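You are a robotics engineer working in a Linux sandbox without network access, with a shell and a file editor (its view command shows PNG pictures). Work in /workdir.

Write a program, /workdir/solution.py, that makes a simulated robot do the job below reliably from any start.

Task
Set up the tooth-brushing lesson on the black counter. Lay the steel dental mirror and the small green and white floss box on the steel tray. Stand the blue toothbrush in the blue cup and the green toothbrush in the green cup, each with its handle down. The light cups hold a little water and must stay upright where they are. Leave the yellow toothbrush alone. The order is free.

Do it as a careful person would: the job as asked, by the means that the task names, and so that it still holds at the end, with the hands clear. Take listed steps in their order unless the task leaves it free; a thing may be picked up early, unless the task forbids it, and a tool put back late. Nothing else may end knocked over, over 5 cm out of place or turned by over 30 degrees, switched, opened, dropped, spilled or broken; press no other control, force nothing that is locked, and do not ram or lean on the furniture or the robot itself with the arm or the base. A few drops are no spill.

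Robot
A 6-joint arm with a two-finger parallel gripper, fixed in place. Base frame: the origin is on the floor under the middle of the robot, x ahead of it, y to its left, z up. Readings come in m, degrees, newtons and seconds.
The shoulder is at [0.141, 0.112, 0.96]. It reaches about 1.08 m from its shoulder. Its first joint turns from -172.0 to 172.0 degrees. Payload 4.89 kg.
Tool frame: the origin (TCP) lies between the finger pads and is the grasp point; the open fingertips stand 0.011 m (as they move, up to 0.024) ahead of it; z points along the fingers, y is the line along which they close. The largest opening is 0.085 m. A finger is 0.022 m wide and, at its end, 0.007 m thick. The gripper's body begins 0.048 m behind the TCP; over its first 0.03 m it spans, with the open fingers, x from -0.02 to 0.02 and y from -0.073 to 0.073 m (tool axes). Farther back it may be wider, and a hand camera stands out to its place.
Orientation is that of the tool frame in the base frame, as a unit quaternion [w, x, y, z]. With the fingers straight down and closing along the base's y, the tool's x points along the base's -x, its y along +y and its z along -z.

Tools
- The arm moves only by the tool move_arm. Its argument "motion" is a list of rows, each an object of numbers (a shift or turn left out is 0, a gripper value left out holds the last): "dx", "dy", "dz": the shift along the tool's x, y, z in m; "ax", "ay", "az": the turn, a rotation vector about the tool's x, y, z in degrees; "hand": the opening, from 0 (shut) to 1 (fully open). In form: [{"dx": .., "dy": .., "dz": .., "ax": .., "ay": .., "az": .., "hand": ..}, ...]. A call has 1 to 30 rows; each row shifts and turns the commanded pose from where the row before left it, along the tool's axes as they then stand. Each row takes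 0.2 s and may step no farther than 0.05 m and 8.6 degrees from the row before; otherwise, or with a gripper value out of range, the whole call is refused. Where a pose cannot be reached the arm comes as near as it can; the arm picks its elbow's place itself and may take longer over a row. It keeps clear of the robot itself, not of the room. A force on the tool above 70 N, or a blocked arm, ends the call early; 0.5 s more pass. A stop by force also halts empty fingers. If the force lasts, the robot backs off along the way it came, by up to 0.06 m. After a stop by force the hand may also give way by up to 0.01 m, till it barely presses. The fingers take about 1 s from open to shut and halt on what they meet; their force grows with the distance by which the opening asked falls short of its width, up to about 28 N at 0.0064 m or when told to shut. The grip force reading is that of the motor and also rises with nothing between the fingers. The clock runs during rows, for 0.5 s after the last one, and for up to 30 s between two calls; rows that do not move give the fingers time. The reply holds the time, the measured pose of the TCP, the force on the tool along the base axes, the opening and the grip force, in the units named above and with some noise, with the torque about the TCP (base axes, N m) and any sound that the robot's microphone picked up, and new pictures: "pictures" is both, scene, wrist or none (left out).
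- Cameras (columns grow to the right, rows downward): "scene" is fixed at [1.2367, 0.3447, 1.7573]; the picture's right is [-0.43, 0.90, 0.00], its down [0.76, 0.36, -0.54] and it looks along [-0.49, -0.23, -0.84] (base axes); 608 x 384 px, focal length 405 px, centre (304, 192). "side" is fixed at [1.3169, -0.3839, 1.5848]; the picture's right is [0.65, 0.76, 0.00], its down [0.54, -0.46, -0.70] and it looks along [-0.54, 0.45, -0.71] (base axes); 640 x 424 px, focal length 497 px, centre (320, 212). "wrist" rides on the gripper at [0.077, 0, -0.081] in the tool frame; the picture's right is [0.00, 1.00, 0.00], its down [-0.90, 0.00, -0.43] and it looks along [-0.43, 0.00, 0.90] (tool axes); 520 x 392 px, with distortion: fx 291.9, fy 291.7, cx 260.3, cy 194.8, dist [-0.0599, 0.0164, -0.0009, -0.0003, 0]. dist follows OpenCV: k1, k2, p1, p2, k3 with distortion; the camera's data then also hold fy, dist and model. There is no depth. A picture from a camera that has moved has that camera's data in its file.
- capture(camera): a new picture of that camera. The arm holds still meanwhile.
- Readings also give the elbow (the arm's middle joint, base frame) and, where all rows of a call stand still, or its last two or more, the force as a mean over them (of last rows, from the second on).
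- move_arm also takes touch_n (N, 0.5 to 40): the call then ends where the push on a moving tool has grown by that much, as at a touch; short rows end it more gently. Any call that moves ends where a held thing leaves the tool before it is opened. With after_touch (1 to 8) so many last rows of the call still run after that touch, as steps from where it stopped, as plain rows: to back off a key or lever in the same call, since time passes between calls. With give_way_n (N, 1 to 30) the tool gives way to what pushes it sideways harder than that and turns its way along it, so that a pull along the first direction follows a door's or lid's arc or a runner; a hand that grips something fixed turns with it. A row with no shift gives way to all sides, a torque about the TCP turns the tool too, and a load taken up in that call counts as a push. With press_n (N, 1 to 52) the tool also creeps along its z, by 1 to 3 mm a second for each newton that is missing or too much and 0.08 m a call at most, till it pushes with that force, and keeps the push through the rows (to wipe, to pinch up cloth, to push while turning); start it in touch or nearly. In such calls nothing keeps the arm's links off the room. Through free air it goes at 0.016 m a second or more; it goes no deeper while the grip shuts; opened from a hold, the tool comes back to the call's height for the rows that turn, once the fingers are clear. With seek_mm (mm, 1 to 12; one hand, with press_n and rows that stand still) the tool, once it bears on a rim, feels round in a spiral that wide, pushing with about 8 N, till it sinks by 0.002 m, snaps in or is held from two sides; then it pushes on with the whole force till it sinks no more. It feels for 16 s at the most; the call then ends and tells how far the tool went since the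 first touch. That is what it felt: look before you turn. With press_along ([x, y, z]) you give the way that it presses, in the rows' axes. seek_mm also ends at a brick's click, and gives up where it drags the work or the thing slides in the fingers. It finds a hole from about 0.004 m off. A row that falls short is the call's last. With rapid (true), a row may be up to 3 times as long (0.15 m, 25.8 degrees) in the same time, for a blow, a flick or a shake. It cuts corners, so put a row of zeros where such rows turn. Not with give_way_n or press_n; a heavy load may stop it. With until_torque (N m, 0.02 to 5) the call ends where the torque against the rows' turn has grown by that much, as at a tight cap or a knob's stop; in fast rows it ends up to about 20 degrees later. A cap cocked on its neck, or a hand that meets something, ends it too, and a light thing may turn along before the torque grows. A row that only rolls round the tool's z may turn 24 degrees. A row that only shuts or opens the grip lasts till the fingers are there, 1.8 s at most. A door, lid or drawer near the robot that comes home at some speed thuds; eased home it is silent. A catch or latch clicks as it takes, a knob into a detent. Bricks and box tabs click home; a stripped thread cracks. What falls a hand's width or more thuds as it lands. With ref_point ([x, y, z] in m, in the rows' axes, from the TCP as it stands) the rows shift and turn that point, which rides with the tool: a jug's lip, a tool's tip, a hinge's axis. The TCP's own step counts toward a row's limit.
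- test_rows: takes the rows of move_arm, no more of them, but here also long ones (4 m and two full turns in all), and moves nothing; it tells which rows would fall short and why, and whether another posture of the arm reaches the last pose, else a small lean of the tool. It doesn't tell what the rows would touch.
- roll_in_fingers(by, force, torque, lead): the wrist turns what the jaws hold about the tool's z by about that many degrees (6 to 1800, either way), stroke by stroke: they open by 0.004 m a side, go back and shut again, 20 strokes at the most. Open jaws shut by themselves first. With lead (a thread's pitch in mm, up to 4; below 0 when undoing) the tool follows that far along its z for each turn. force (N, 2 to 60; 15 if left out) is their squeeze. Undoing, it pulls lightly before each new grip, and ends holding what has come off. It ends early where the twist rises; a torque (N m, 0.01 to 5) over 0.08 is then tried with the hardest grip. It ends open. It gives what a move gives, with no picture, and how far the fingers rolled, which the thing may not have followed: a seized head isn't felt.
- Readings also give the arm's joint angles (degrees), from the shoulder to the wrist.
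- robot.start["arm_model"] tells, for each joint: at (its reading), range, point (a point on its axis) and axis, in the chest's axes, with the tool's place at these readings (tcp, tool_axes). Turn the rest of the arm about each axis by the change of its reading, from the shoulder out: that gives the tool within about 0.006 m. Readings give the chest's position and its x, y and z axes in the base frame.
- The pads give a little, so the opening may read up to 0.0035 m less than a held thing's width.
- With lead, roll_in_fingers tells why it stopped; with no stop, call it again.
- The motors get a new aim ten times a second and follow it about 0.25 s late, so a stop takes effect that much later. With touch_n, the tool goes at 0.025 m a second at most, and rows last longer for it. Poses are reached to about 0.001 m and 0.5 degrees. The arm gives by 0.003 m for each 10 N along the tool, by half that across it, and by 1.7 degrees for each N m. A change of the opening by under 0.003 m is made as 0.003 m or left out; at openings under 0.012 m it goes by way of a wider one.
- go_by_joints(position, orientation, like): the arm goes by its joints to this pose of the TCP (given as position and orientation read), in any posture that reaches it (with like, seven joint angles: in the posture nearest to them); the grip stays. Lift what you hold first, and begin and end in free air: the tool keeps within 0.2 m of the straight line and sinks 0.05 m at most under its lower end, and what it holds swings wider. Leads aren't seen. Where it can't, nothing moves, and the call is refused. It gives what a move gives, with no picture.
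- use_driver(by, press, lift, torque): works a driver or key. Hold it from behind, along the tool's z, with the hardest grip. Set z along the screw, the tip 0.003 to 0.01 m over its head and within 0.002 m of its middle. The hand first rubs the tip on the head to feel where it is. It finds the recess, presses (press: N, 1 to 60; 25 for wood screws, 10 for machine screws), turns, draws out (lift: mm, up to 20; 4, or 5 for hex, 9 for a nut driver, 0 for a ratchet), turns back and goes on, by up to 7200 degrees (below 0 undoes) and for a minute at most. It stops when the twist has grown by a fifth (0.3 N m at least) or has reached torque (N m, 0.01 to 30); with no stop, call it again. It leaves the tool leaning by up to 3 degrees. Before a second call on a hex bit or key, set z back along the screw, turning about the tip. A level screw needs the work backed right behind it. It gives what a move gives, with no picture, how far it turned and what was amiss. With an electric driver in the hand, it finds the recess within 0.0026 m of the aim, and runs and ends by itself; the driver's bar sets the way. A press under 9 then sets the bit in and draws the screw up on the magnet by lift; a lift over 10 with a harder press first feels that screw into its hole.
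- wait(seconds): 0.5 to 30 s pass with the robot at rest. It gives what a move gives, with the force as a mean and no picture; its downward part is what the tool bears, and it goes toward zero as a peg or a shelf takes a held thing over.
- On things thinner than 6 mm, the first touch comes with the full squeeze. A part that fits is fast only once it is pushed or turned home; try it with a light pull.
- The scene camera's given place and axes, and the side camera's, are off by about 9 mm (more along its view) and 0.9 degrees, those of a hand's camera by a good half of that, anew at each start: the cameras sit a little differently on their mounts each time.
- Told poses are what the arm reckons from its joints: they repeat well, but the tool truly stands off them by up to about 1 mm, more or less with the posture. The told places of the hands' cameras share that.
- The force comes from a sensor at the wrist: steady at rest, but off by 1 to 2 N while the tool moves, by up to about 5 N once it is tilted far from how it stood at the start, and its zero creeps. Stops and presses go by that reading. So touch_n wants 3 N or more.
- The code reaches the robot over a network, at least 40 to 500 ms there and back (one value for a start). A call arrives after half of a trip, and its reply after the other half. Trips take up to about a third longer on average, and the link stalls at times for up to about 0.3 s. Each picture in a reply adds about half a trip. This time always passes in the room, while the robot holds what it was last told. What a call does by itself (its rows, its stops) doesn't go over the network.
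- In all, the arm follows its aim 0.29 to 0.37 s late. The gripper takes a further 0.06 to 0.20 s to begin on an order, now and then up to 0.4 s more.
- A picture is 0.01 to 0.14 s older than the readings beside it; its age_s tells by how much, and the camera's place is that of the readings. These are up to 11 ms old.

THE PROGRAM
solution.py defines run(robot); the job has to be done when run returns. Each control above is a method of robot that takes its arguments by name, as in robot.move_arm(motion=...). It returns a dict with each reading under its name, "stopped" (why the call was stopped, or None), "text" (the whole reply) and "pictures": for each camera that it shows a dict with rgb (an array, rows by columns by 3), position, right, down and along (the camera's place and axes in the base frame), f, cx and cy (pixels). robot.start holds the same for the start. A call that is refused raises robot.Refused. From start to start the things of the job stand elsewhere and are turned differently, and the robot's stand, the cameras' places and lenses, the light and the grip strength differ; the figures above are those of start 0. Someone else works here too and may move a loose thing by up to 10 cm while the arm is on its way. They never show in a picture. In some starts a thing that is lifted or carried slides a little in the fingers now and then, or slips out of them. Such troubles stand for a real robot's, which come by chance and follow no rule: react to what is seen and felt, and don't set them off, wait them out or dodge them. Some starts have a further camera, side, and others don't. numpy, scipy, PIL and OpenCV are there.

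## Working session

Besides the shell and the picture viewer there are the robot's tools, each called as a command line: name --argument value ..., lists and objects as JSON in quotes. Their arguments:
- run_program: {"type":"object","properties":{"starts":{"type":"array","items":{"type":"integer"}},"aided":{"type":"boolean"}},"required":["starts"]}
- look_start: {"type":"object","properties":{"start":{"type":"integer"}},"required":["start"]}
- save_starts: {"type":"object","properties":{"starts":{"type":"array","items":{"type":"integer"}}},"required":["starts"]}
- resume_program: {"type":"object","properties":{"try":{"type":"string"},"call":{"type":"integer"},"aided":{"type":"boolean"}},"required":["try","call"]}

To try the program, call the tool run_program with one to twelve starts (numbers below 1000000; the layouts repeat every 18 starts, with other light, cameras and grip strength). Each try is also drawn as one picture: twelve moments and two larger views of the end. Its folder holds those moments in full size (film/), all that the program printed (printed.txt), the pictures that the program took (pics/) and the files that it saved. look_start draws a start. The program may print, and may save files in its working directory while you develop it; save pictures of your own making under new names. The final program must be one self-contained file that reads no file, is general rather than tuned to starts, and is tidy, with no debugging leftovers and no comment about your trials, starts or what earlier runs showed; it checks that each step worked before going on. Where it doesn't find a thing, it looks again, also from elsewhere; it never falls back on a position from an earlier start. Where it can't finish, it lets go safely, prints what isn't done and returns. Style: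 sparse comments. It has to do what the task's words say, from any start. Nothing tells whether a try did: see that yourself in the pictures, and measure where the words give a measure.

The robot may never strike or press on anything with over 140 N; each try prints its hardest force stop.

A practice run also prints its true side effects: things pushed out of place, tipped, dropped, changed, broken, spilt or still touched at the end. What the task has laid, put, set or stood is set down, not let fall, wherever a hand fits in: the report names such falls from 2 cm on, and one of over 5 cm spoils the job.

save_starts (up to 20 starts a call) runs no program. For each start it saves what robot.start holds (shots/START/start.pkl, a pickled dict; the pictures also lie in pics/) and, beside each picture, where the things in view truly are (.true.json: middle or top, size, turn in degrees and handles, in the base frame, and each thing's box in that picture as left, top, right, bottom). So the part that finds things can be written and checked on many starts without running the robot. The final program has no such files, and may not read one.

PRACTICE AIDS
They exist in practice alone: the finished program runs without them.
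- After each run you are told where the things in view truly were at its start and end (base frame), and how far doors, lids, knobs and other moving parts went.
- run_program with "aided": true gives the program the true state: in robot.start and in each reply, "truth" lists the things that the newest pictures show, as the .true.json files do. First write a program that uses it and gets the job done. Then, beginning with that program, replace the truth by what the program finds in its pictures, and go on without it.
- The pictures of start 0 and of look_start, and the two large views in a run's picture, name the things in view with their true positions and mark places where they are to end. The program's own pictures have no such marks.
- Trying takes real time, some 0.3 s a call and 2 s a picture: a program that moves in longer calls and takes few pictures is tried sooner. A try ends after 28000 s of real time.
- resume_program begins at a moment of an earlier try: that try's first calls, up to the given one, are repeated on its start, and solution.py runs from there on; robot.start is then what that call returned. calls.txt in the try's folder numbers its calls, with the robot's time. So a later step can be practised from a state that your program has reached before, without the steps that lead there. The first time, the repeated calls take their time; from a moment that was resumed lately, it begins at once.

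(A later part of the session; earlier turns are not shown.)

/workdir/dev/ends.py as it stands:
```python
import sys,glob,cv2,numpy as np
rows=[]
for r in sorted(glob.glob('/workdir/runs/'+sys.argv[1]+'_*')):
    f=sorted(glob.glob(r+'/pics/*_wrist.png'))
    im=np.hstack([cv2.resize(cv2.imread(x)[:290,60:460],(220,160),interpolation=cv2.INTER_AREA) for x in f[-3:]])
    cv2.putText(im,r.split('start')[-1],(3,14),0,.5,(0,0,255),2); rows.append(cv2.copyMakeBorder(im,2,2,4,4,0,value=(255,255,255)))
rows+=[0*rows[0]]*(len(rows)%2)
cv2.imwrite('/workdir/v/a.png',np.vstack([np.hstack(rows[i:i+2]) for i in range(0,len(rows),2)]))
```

View /workdir/v/a.png

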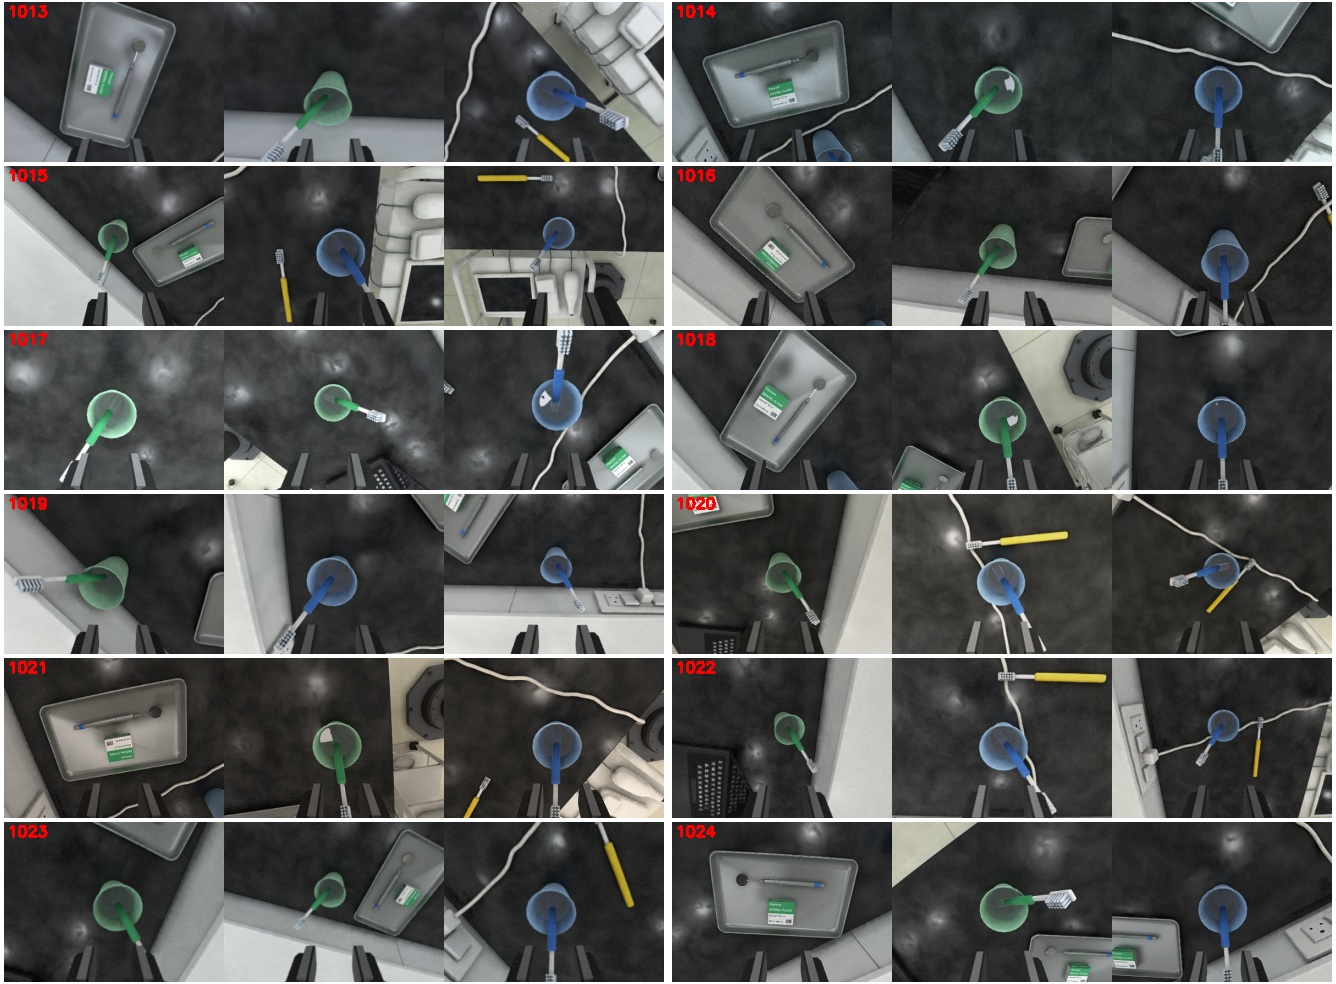

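run_program --starts '[1025,1026,1027,1028,1029,1030]'

```text
start 1025: the program ran to its end; ended at 218 s after 105 calls; force stops 0; side effects: none; picture: runs/024_start1025/film.png
truly, at the start (base frame, m): dental mirror middle [0.63, -0.153, 0.784], turned 77.0 degrees; steel instrument tray middle [0.916, -0.063, 0.789], turned 94.0 degrees; floss box middle [0.707, -0.141, 0.789], turned 128.0 degrees; toothbrush middle [0.928, 0.193, 0.787], turned 24.0 degrees; rinse cup middle [0.735, 0.046, 0.82], turned -6.0 degrees; toothbrush middle [0.739, -0.378, 0.787], turned 20.0 degrees; rinse cup middle [0.94, -0.402, 0.82], turned 174.0 degrees
truly, at the end (base frame, m): dental mirror middle [0.888, -0.068, 0.788], turned 93.0 degrees; steel instrument tray middle [0.916, -0.063, 0.789], turned 94.0 degrees; floss box middle [0.941, -0.064, 0.793], turned 93.0 degrees; toothbrush middle [0.728, 0.071, 0.866], turned 107.0 degrees; rinse cup middle [0.735, 0.046, 0.82], turned -6.0 degrees; toothbrush middle [0.953, -0.425, 0.866], turned -61.0 degrees; rinse cup middle [0.94, -0.403, 0.82], turned 174.0 degrees; toothbrush middle [0.748, 0.307, 0.788], turned -88.0 degrees
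truly, parts that move: socket switch turns from 0 (shut) to 14 (open) degrees: -0 at the start, -0 to -0 on the way, -0 at the end; laptop lid turns from 0 (shut) to 125 (open) degrees: 108.1 at the start, 108.1 to 108.1 on the way, 108.1 at the end; socket switch turns from 0 (shut) to 14 (open) degrees: -0 at the start, -0 to -0 on the way, -0 at the end; socket switch turns from 0 (shut) to 14 (open) degrees: -0 at the start, -0 to -0 on the way, -0 at the end; first upper drawer slides from 0 (shut) to 300 (open) mm: 0 at the start, 0 to 0 on the way, 0 at the end; first medium drawer slides from 0 (shut) to 300 (open) mm: 0 at the start, 0 to 0 on the way, 0 at the end

start 1026: the program ran to its end; ended at 188 s after 95 calls; force stops 0; side effects: none; picture: runs/024_start1026/film.png
truly, at the start (base frame, m): dental mirror middle [0.695, 0.067, 0.784], turned -100.0 degrees; steel instrument tray middle [0.93, 0.158, 0.789], turned 0.0 degrees; floss box middle [0.67, -0.068, 0.789], turned -92.0 degrees; toothbrush middle [0.911, 0.482, 0.787], turned -43.0 degrees; rinse cup middle [0.988, 0.193, 0.82], turned -175.0 degrees; toothbrush middle [0.744, -0.326, 0.787], turned 32.0 degrees; rinse cup middle [0.932, -0.02, 0.82], turned 37.0 degrees
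truly, at the end (base frame, m): dental mirror middle [0.898, 0.128, 0.788], turned 180.0 degrees; steel instrument tray middle [0.93, 0.158, 0.789], turned 0.0 degrees; floss box middle [0.896, 0.181, 0.793], turned -135.0 degrees; toothbrush middle [0.911, 0.482, 0.787], turned -43.0 degrees; rinse cup middle [0.988, 0.193, 0.82], turned -175.0 degrees; toothbrush middle [0.955, -0.031, 0.866], turned -23.0 degrees; rinse cup middle [0.932, -0.02, 0.82], turned 37.0 degrees; socket switch middle [1.096, 0.31, 0.85], turned to -0.0 degrees (shut 0.0, open 14.0); scanner plug middle [1.084, 0.35, 0.847], turned -90.0 degrees
truly, parts that move: socket switch turns from 0 (shut) to 14 (open) degrees: -0 at the start, -0 to -0 on the way, -0 at the end; laptop lid turns from 0 (shut) to 125 (open) degrees: 108.1 at the start, 108.1 to 108.1 on the way, 108.1 at the end; socket switch turns from 0 (shut) to 14 (open) degrees: -0 at the start, -0 to -0 on the way, -0 at the end; socket switch turns from 0 (shut) to 14 (open) degrees: -0 at the start, -0 to -0 on the way, -0 at the end
the blue cup lies on its side and is left as it is
Not done: the blue brush is not in the blue cup.

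start 1027: the program ran to its end; ended at 196 s after 110 calls; force stops 0; side effects: none; picture: runs/024_start1027/film.png
truly, at the start (base frame, m): dental mirror middle [0.736, 0.063, 0.784], turned 178.0 degrees; steel instrument tray middle [0.852, 0.18, 0.789], turned 177.0 degrees; floss box middle [0.597, 0.026, 0.789], turned 179.0 degrees; toothbrush middle [0.608, 0.53, 0.787], turned 132.0 degrees; rinse cup middle [0.598, 0.339, 0.82], turned -87.0 degrees; toothbrush middle [0.609, -0.196, 0.787], turned 78.0 degrees; rinse cup middle [0.749, -0.218, 0.82], turned 128.0 degrees
truly, at the end (base frame, m): dental mirror middle [0.844, 0.152, 0.788], turned 177.0 degrees; steel instrument tray middle [0.852, 0.18, 0.789], turned 177.0 degrees; floss box middle [0.852, 0.203, 0.793], turned -3.0 degrees; toothbrush middle [0.578, 0.356, 0.866], turned 140.0 degrees; rinse cup middle [0.598, 0.339, 0.82], turned -87.0 degrees; toothbrush middle [0.774, -0.212, 0.866], turned 13.0 degrees; rinse cup middle [0.75, -0.218, 0.82], turned 128.0 degrees
truly, parts that move: socket switch turns from 0 (shut) to 14 (open) degrees: -0 at the start, -0 to -0 on the way, -0 at the end; socket switch turns from 0 (shut) to 14 (open) degrees: -0 at the start, -0 to -0 on the way, -0 at the end; socket switch turns from 0 (shut) to 14 (open) degrees: -0 at the start, -0 to -0 on the way, -0 at the end; laptop lid turns from 0 (shut) to 125 (open) degrees: 108.1 at the start, 108.1 to 108.1 on the way, 108.1 at the end; first upper drawer slides from 0 (shut) to 300 (open) mm: 0 at the start, 0 to 0 on the way, 0 at the end; first medium drawer slides from 0 (shut) to 300 (open) mm: 0 at the start, 0 to 0 on the way, 0 at the end; trolley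 side cupboard door turns from 0 (shut) to 100 (open) degrees: 0 at the start, 0 to 0 on the way, 0 at the end

start 1028: the program ran to its end; ended at 212 s after 105 calls; force stops 0; side effects: none; picture: runs/024_start1028/film.png
truly, at the start (base frame, m): dental mirror middle [0.6, -0.356, 0.784], turned -45.0 degrees; steel instrument tray middle [0.716, -0.528, 0.789], turned -45.0 degrees; floss box middle [0.484, -0.399, 0.789], turned 116.0 degrees; toothbrush middle [0.899, -0.084, 0.787], turned 37.0 degrees; rinse cup middle [1.08, -0.319, 0.82], turned 92.0 degrees; toothbrush middle [0.571, -0.721, 0.787], turned -67.0 degrees; rinse cup middle [0.327, -0.731, 0.82], turned -11.0 degrees
truly, at the end (base frame, m): dental mirror middle [0.697, -0.547, 0.788], turned -45.0 degrees; steel instrument tray middle [0.717, -0.528, 0.789], turned -45.0 degrees; floss box middle [0.735, -0.511, 0.793], turned -45.0 degrees; toothbrush middle [1.104, -0.309, 0.866], turned 24.0 degrees; rinse cup middle [1.081, -0.318, 0.82], turned 92.0 degrees; toothbrush middle [0.354, -0.727, 0.866], turned 10.0 degrees; rinse cup middle [0.329, -0.731, 0.82], turned -11.0 degrees; scanner plug middle [0.979, -0.483, 0.847], turned -135.0 degrees; socket switch middle [1.015, -0.464, 0.85], turned to -0.0 degrees (shut 0.0, open 14.0); socket switch middle [0.959, -0.52, 0.85], turned to -0.0 degrees (shut 0.0, open 14.0); toothbrush middle [0.932, -0.129, 0.787], turned -135.0 degrees
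truly, parts that move: socket switch turns from 0 (shut) to 14 (open) degrees: -0 at the start, -0 to -0 on the way, -0 at the end; laptop lid turns from 0 (shut) to 125 (open) degrees: 108.1 at the start, 108.1 to 108.1 on the way, 108.1 at the end; socket switch turns from 0 (shut) to 14 (open) degrees: -0 at the start, -0 to -0 on the way, -0 at the end; socket switch turns from 0 (shut) to 14 (open) degrees: -0 at the start, -0 to -0 on the way, -0 at the end

start 1029: the program ran to its end; ended at 186 s after 105 calls; force stops 0; side effects: none; picture: runs/024_start1029/film.png
truly, at the start (base frame, m): dental mirror middle [0.82, 0.045, 0.784], turned 95.0 degrees; steel instrument tray middle [0.944, -0.027, 0.789], turned -94.0 degrees; floss box middle [0.601, -0.157, 0.789], turned -71.0 degrees; toothbrush middle [0.641, 0.402, 0.787], turned 47.0 degrees; rinse cup middle [0.694, 0.133, 0.82], turned -164.0 degrees; toothbrush middle [0.862, -0.273, 0.787], turned 157.0 degrees; rinse cup middle [0.768, -0.135, 0.82], turned 18.0 degrees
truly, at the end (base frame, m): dental mirror middle [0.915, -0.029, 0.788], turned 86.0 degrees; steel instrument tray middle [0.944, -0.027, 0.789], turned -94.0 degrees; floss box middle [0.967, -0.031, 0.793], turned 86.0 degrees; toothbrush middle [0.681, 0.155, 0.866], turned 118.0 degrees; rinse cup middle [0.694, 0.133, 0.82], turned -164.0 degrees; toothbrush middle [0.763, -0.11, 0.866], turned 104.0 degrees; rinse cup middle [0.768, -0.135, 0.82], turned 19.0 degrees; toothbrush middle [0.75, 0.431, 0.787], turned -90.0 degrees; socket switch middle [1.046, 0.31, 0.85], turned to -0.0 degrees (shut 0.0, open 14.0); scanner plug middle [1.034, 0.35, 0.847], turned -90.0 degrees
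truly, parts that move: socket switch turns from 0 (shut) to 14 (open) degrees: -0 at the start, -0 to -0 on the way, -0 at the end; laptop lid turns from 0 (shut) to 125 (open) degrees: 108.1 at the start, 108.1 to 108.1 on the way, 108.1 at the end; socket switch turns from 0 (shut) to 14 (open) degrees: -0 at the start, -0 to -0 on the way, -0 at the end; socket switch turns from 0 (shut) to 14 (open) degrees: -0 at the start, -0 to -0 on the way, -0 at the end; first upper drawer slides from 0 (shut) to 300 (open) mm: 0 at the start, 0 to 0 on the way, 0 at the end; first medium drawer slides from 0 (shut) to 300 (open) mm: 0 at the start, 0 to 0 on the way, 0 at the end; trolley side cupboard door turns from 0 (shut) to 100 (open) degrees: 0 at the start, 0 to 0 on the way, 0 at the end

start 1030: the program ran to its end; ended at 269 s after 151 calls; force stops 0; side effects: none; picture: runs/024_start1030/film.png
truly, at the start (base frame, m): dental mirror middle [0.625, 0.155, 0.784], turned 175.0 degrees; steel instrument tray middle [0.873, -0.063, 0.789], turned 79.0 degrees; floss box middle [0.591, -0.236, 0.789], turned 165.0 degrees; toothbrush middle [0.838, 0.275, 0.787], turned 8.0 degrees; rinse cup middle [0.577, 0.057, 0.82], turned -73.0 degrees; toothbrush middle [0.788, -0.445, 0.787], turned -82.0 degrees; rinse cup middle [0.896, -0.312, 0.82], turned 134.0 degrees
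truly, at the end (base frame, m): dental mirror middle [0.845, -0.058, 0.788], turned 79.0 degrees; steel instrument tray middle [0.873, -0.063, 0.789], turned 79.0 degrees; floss box middle [0.893, -0.104, 0.793], turned 79.0 degrees; toothbrush middle [0.576, 0.082, 0.866], turned 90.0 degrees; rinse cup middle [0.577, 0.057, 0.82], turned -73.0 degrees; toothbrush middle [0.91, -0.334, 0.866], turned -59.0 degrees; rinse cup middle [0.896, -0.313, 0.82], turned 134.0 degrees; toothbrush middle [0.697, 0.367, 0.787], turned -89.0 degrees; first upper drawer middle [0.672, -0.078, 0.595], slid to 0.0 (shut 0.0, open 0.3)
truly, parts that move: socket switch turns from 0 (shut) to 14 (open) degrees: -0 at the start, -0 to -0 on the way, -0 at the end; laptop lid turns from 0 (shut) to 125 (open) degrees: 108.1 at the start, 108.1 to 108.1 on the way, 108.1 at the end; socket switch turns from 0 (shut) to 14 (open) degrees: -0 at the start, -0 to -0 on the way, -0 at the end; socket switch turns from 0 (shut) to 14 (open) degrees: -0 at the start, -0 to -0 on the way, -0 at the end; first upper drawer slides from 0 (shut) to 300 (open) mm: 0 at the start, 0 to 0 on the way, 0 at the end
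```

```bash
cd /workdir/dev; python3 ends.py 024; cat /workdir/runs/024_*/printed.txt
```

```text
the blue cup lies on its side and is left as it is
Not done: the blue brush is not in the blue cup.
```

View /workdir/v/a.png

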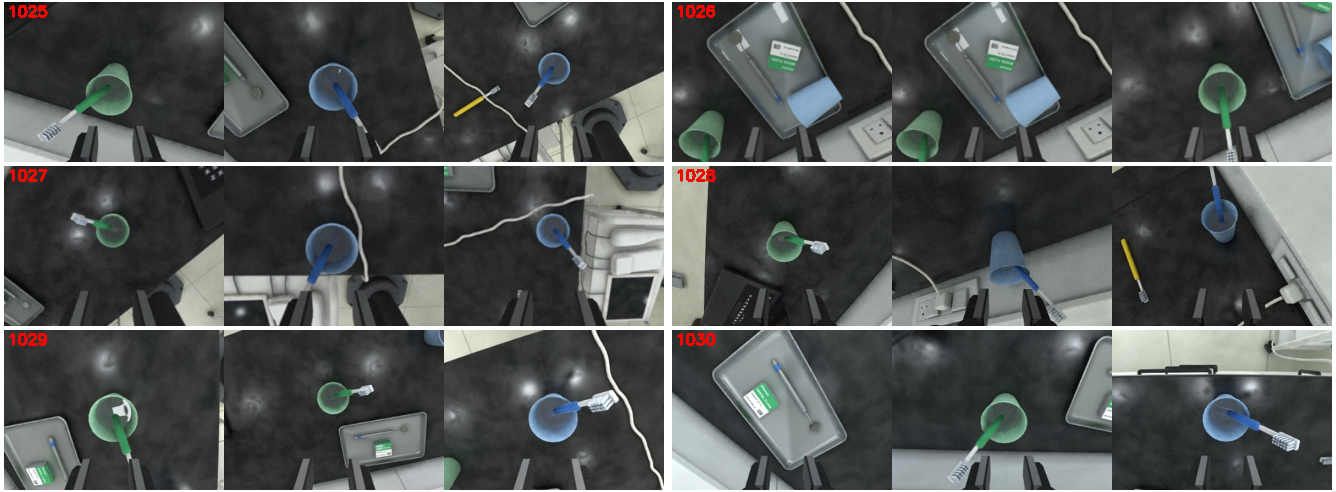

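View /workdir/runs/024_start1026/film.png

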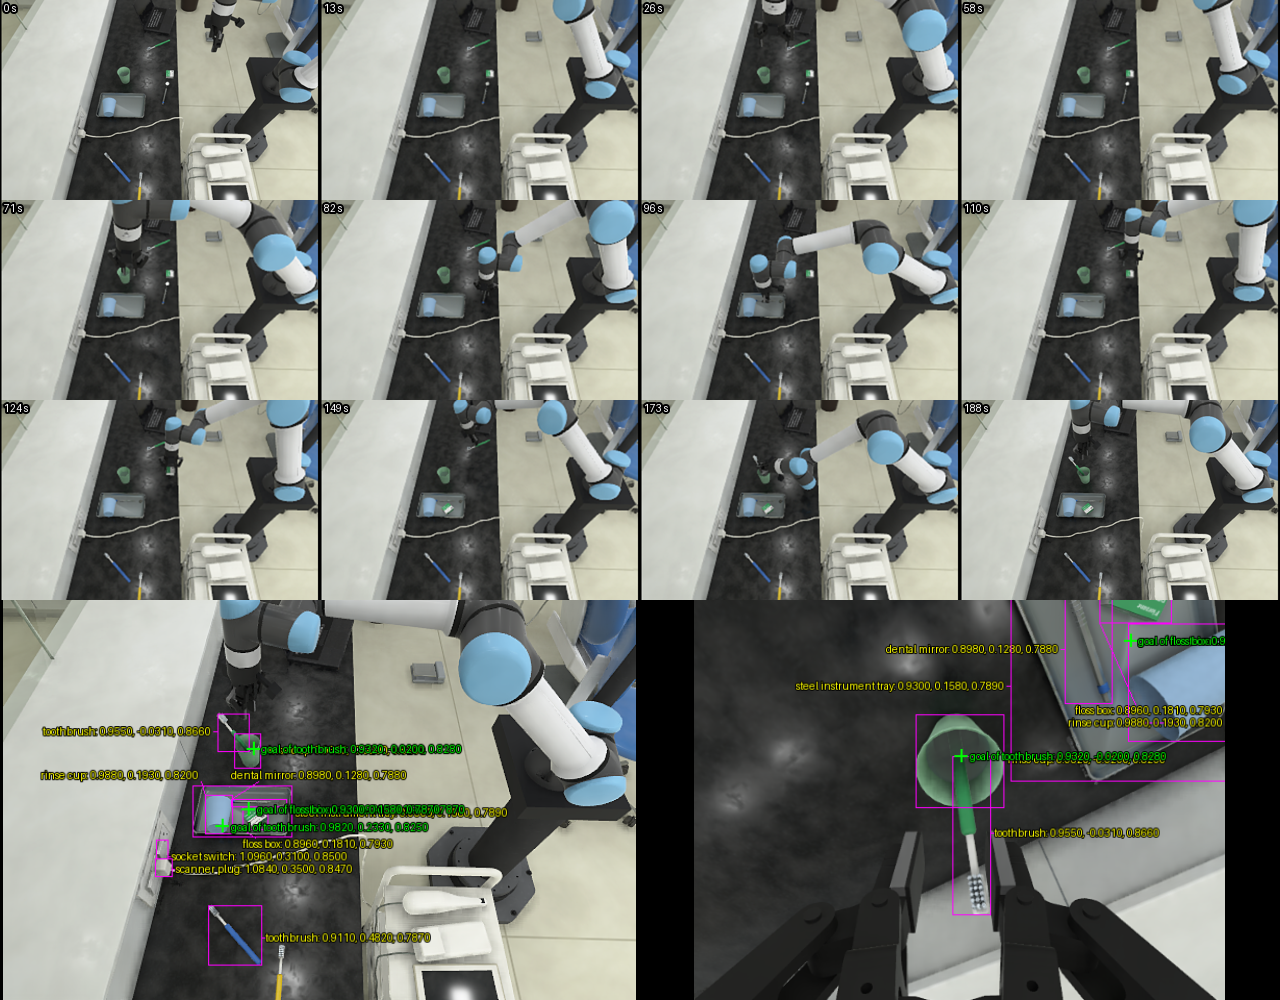

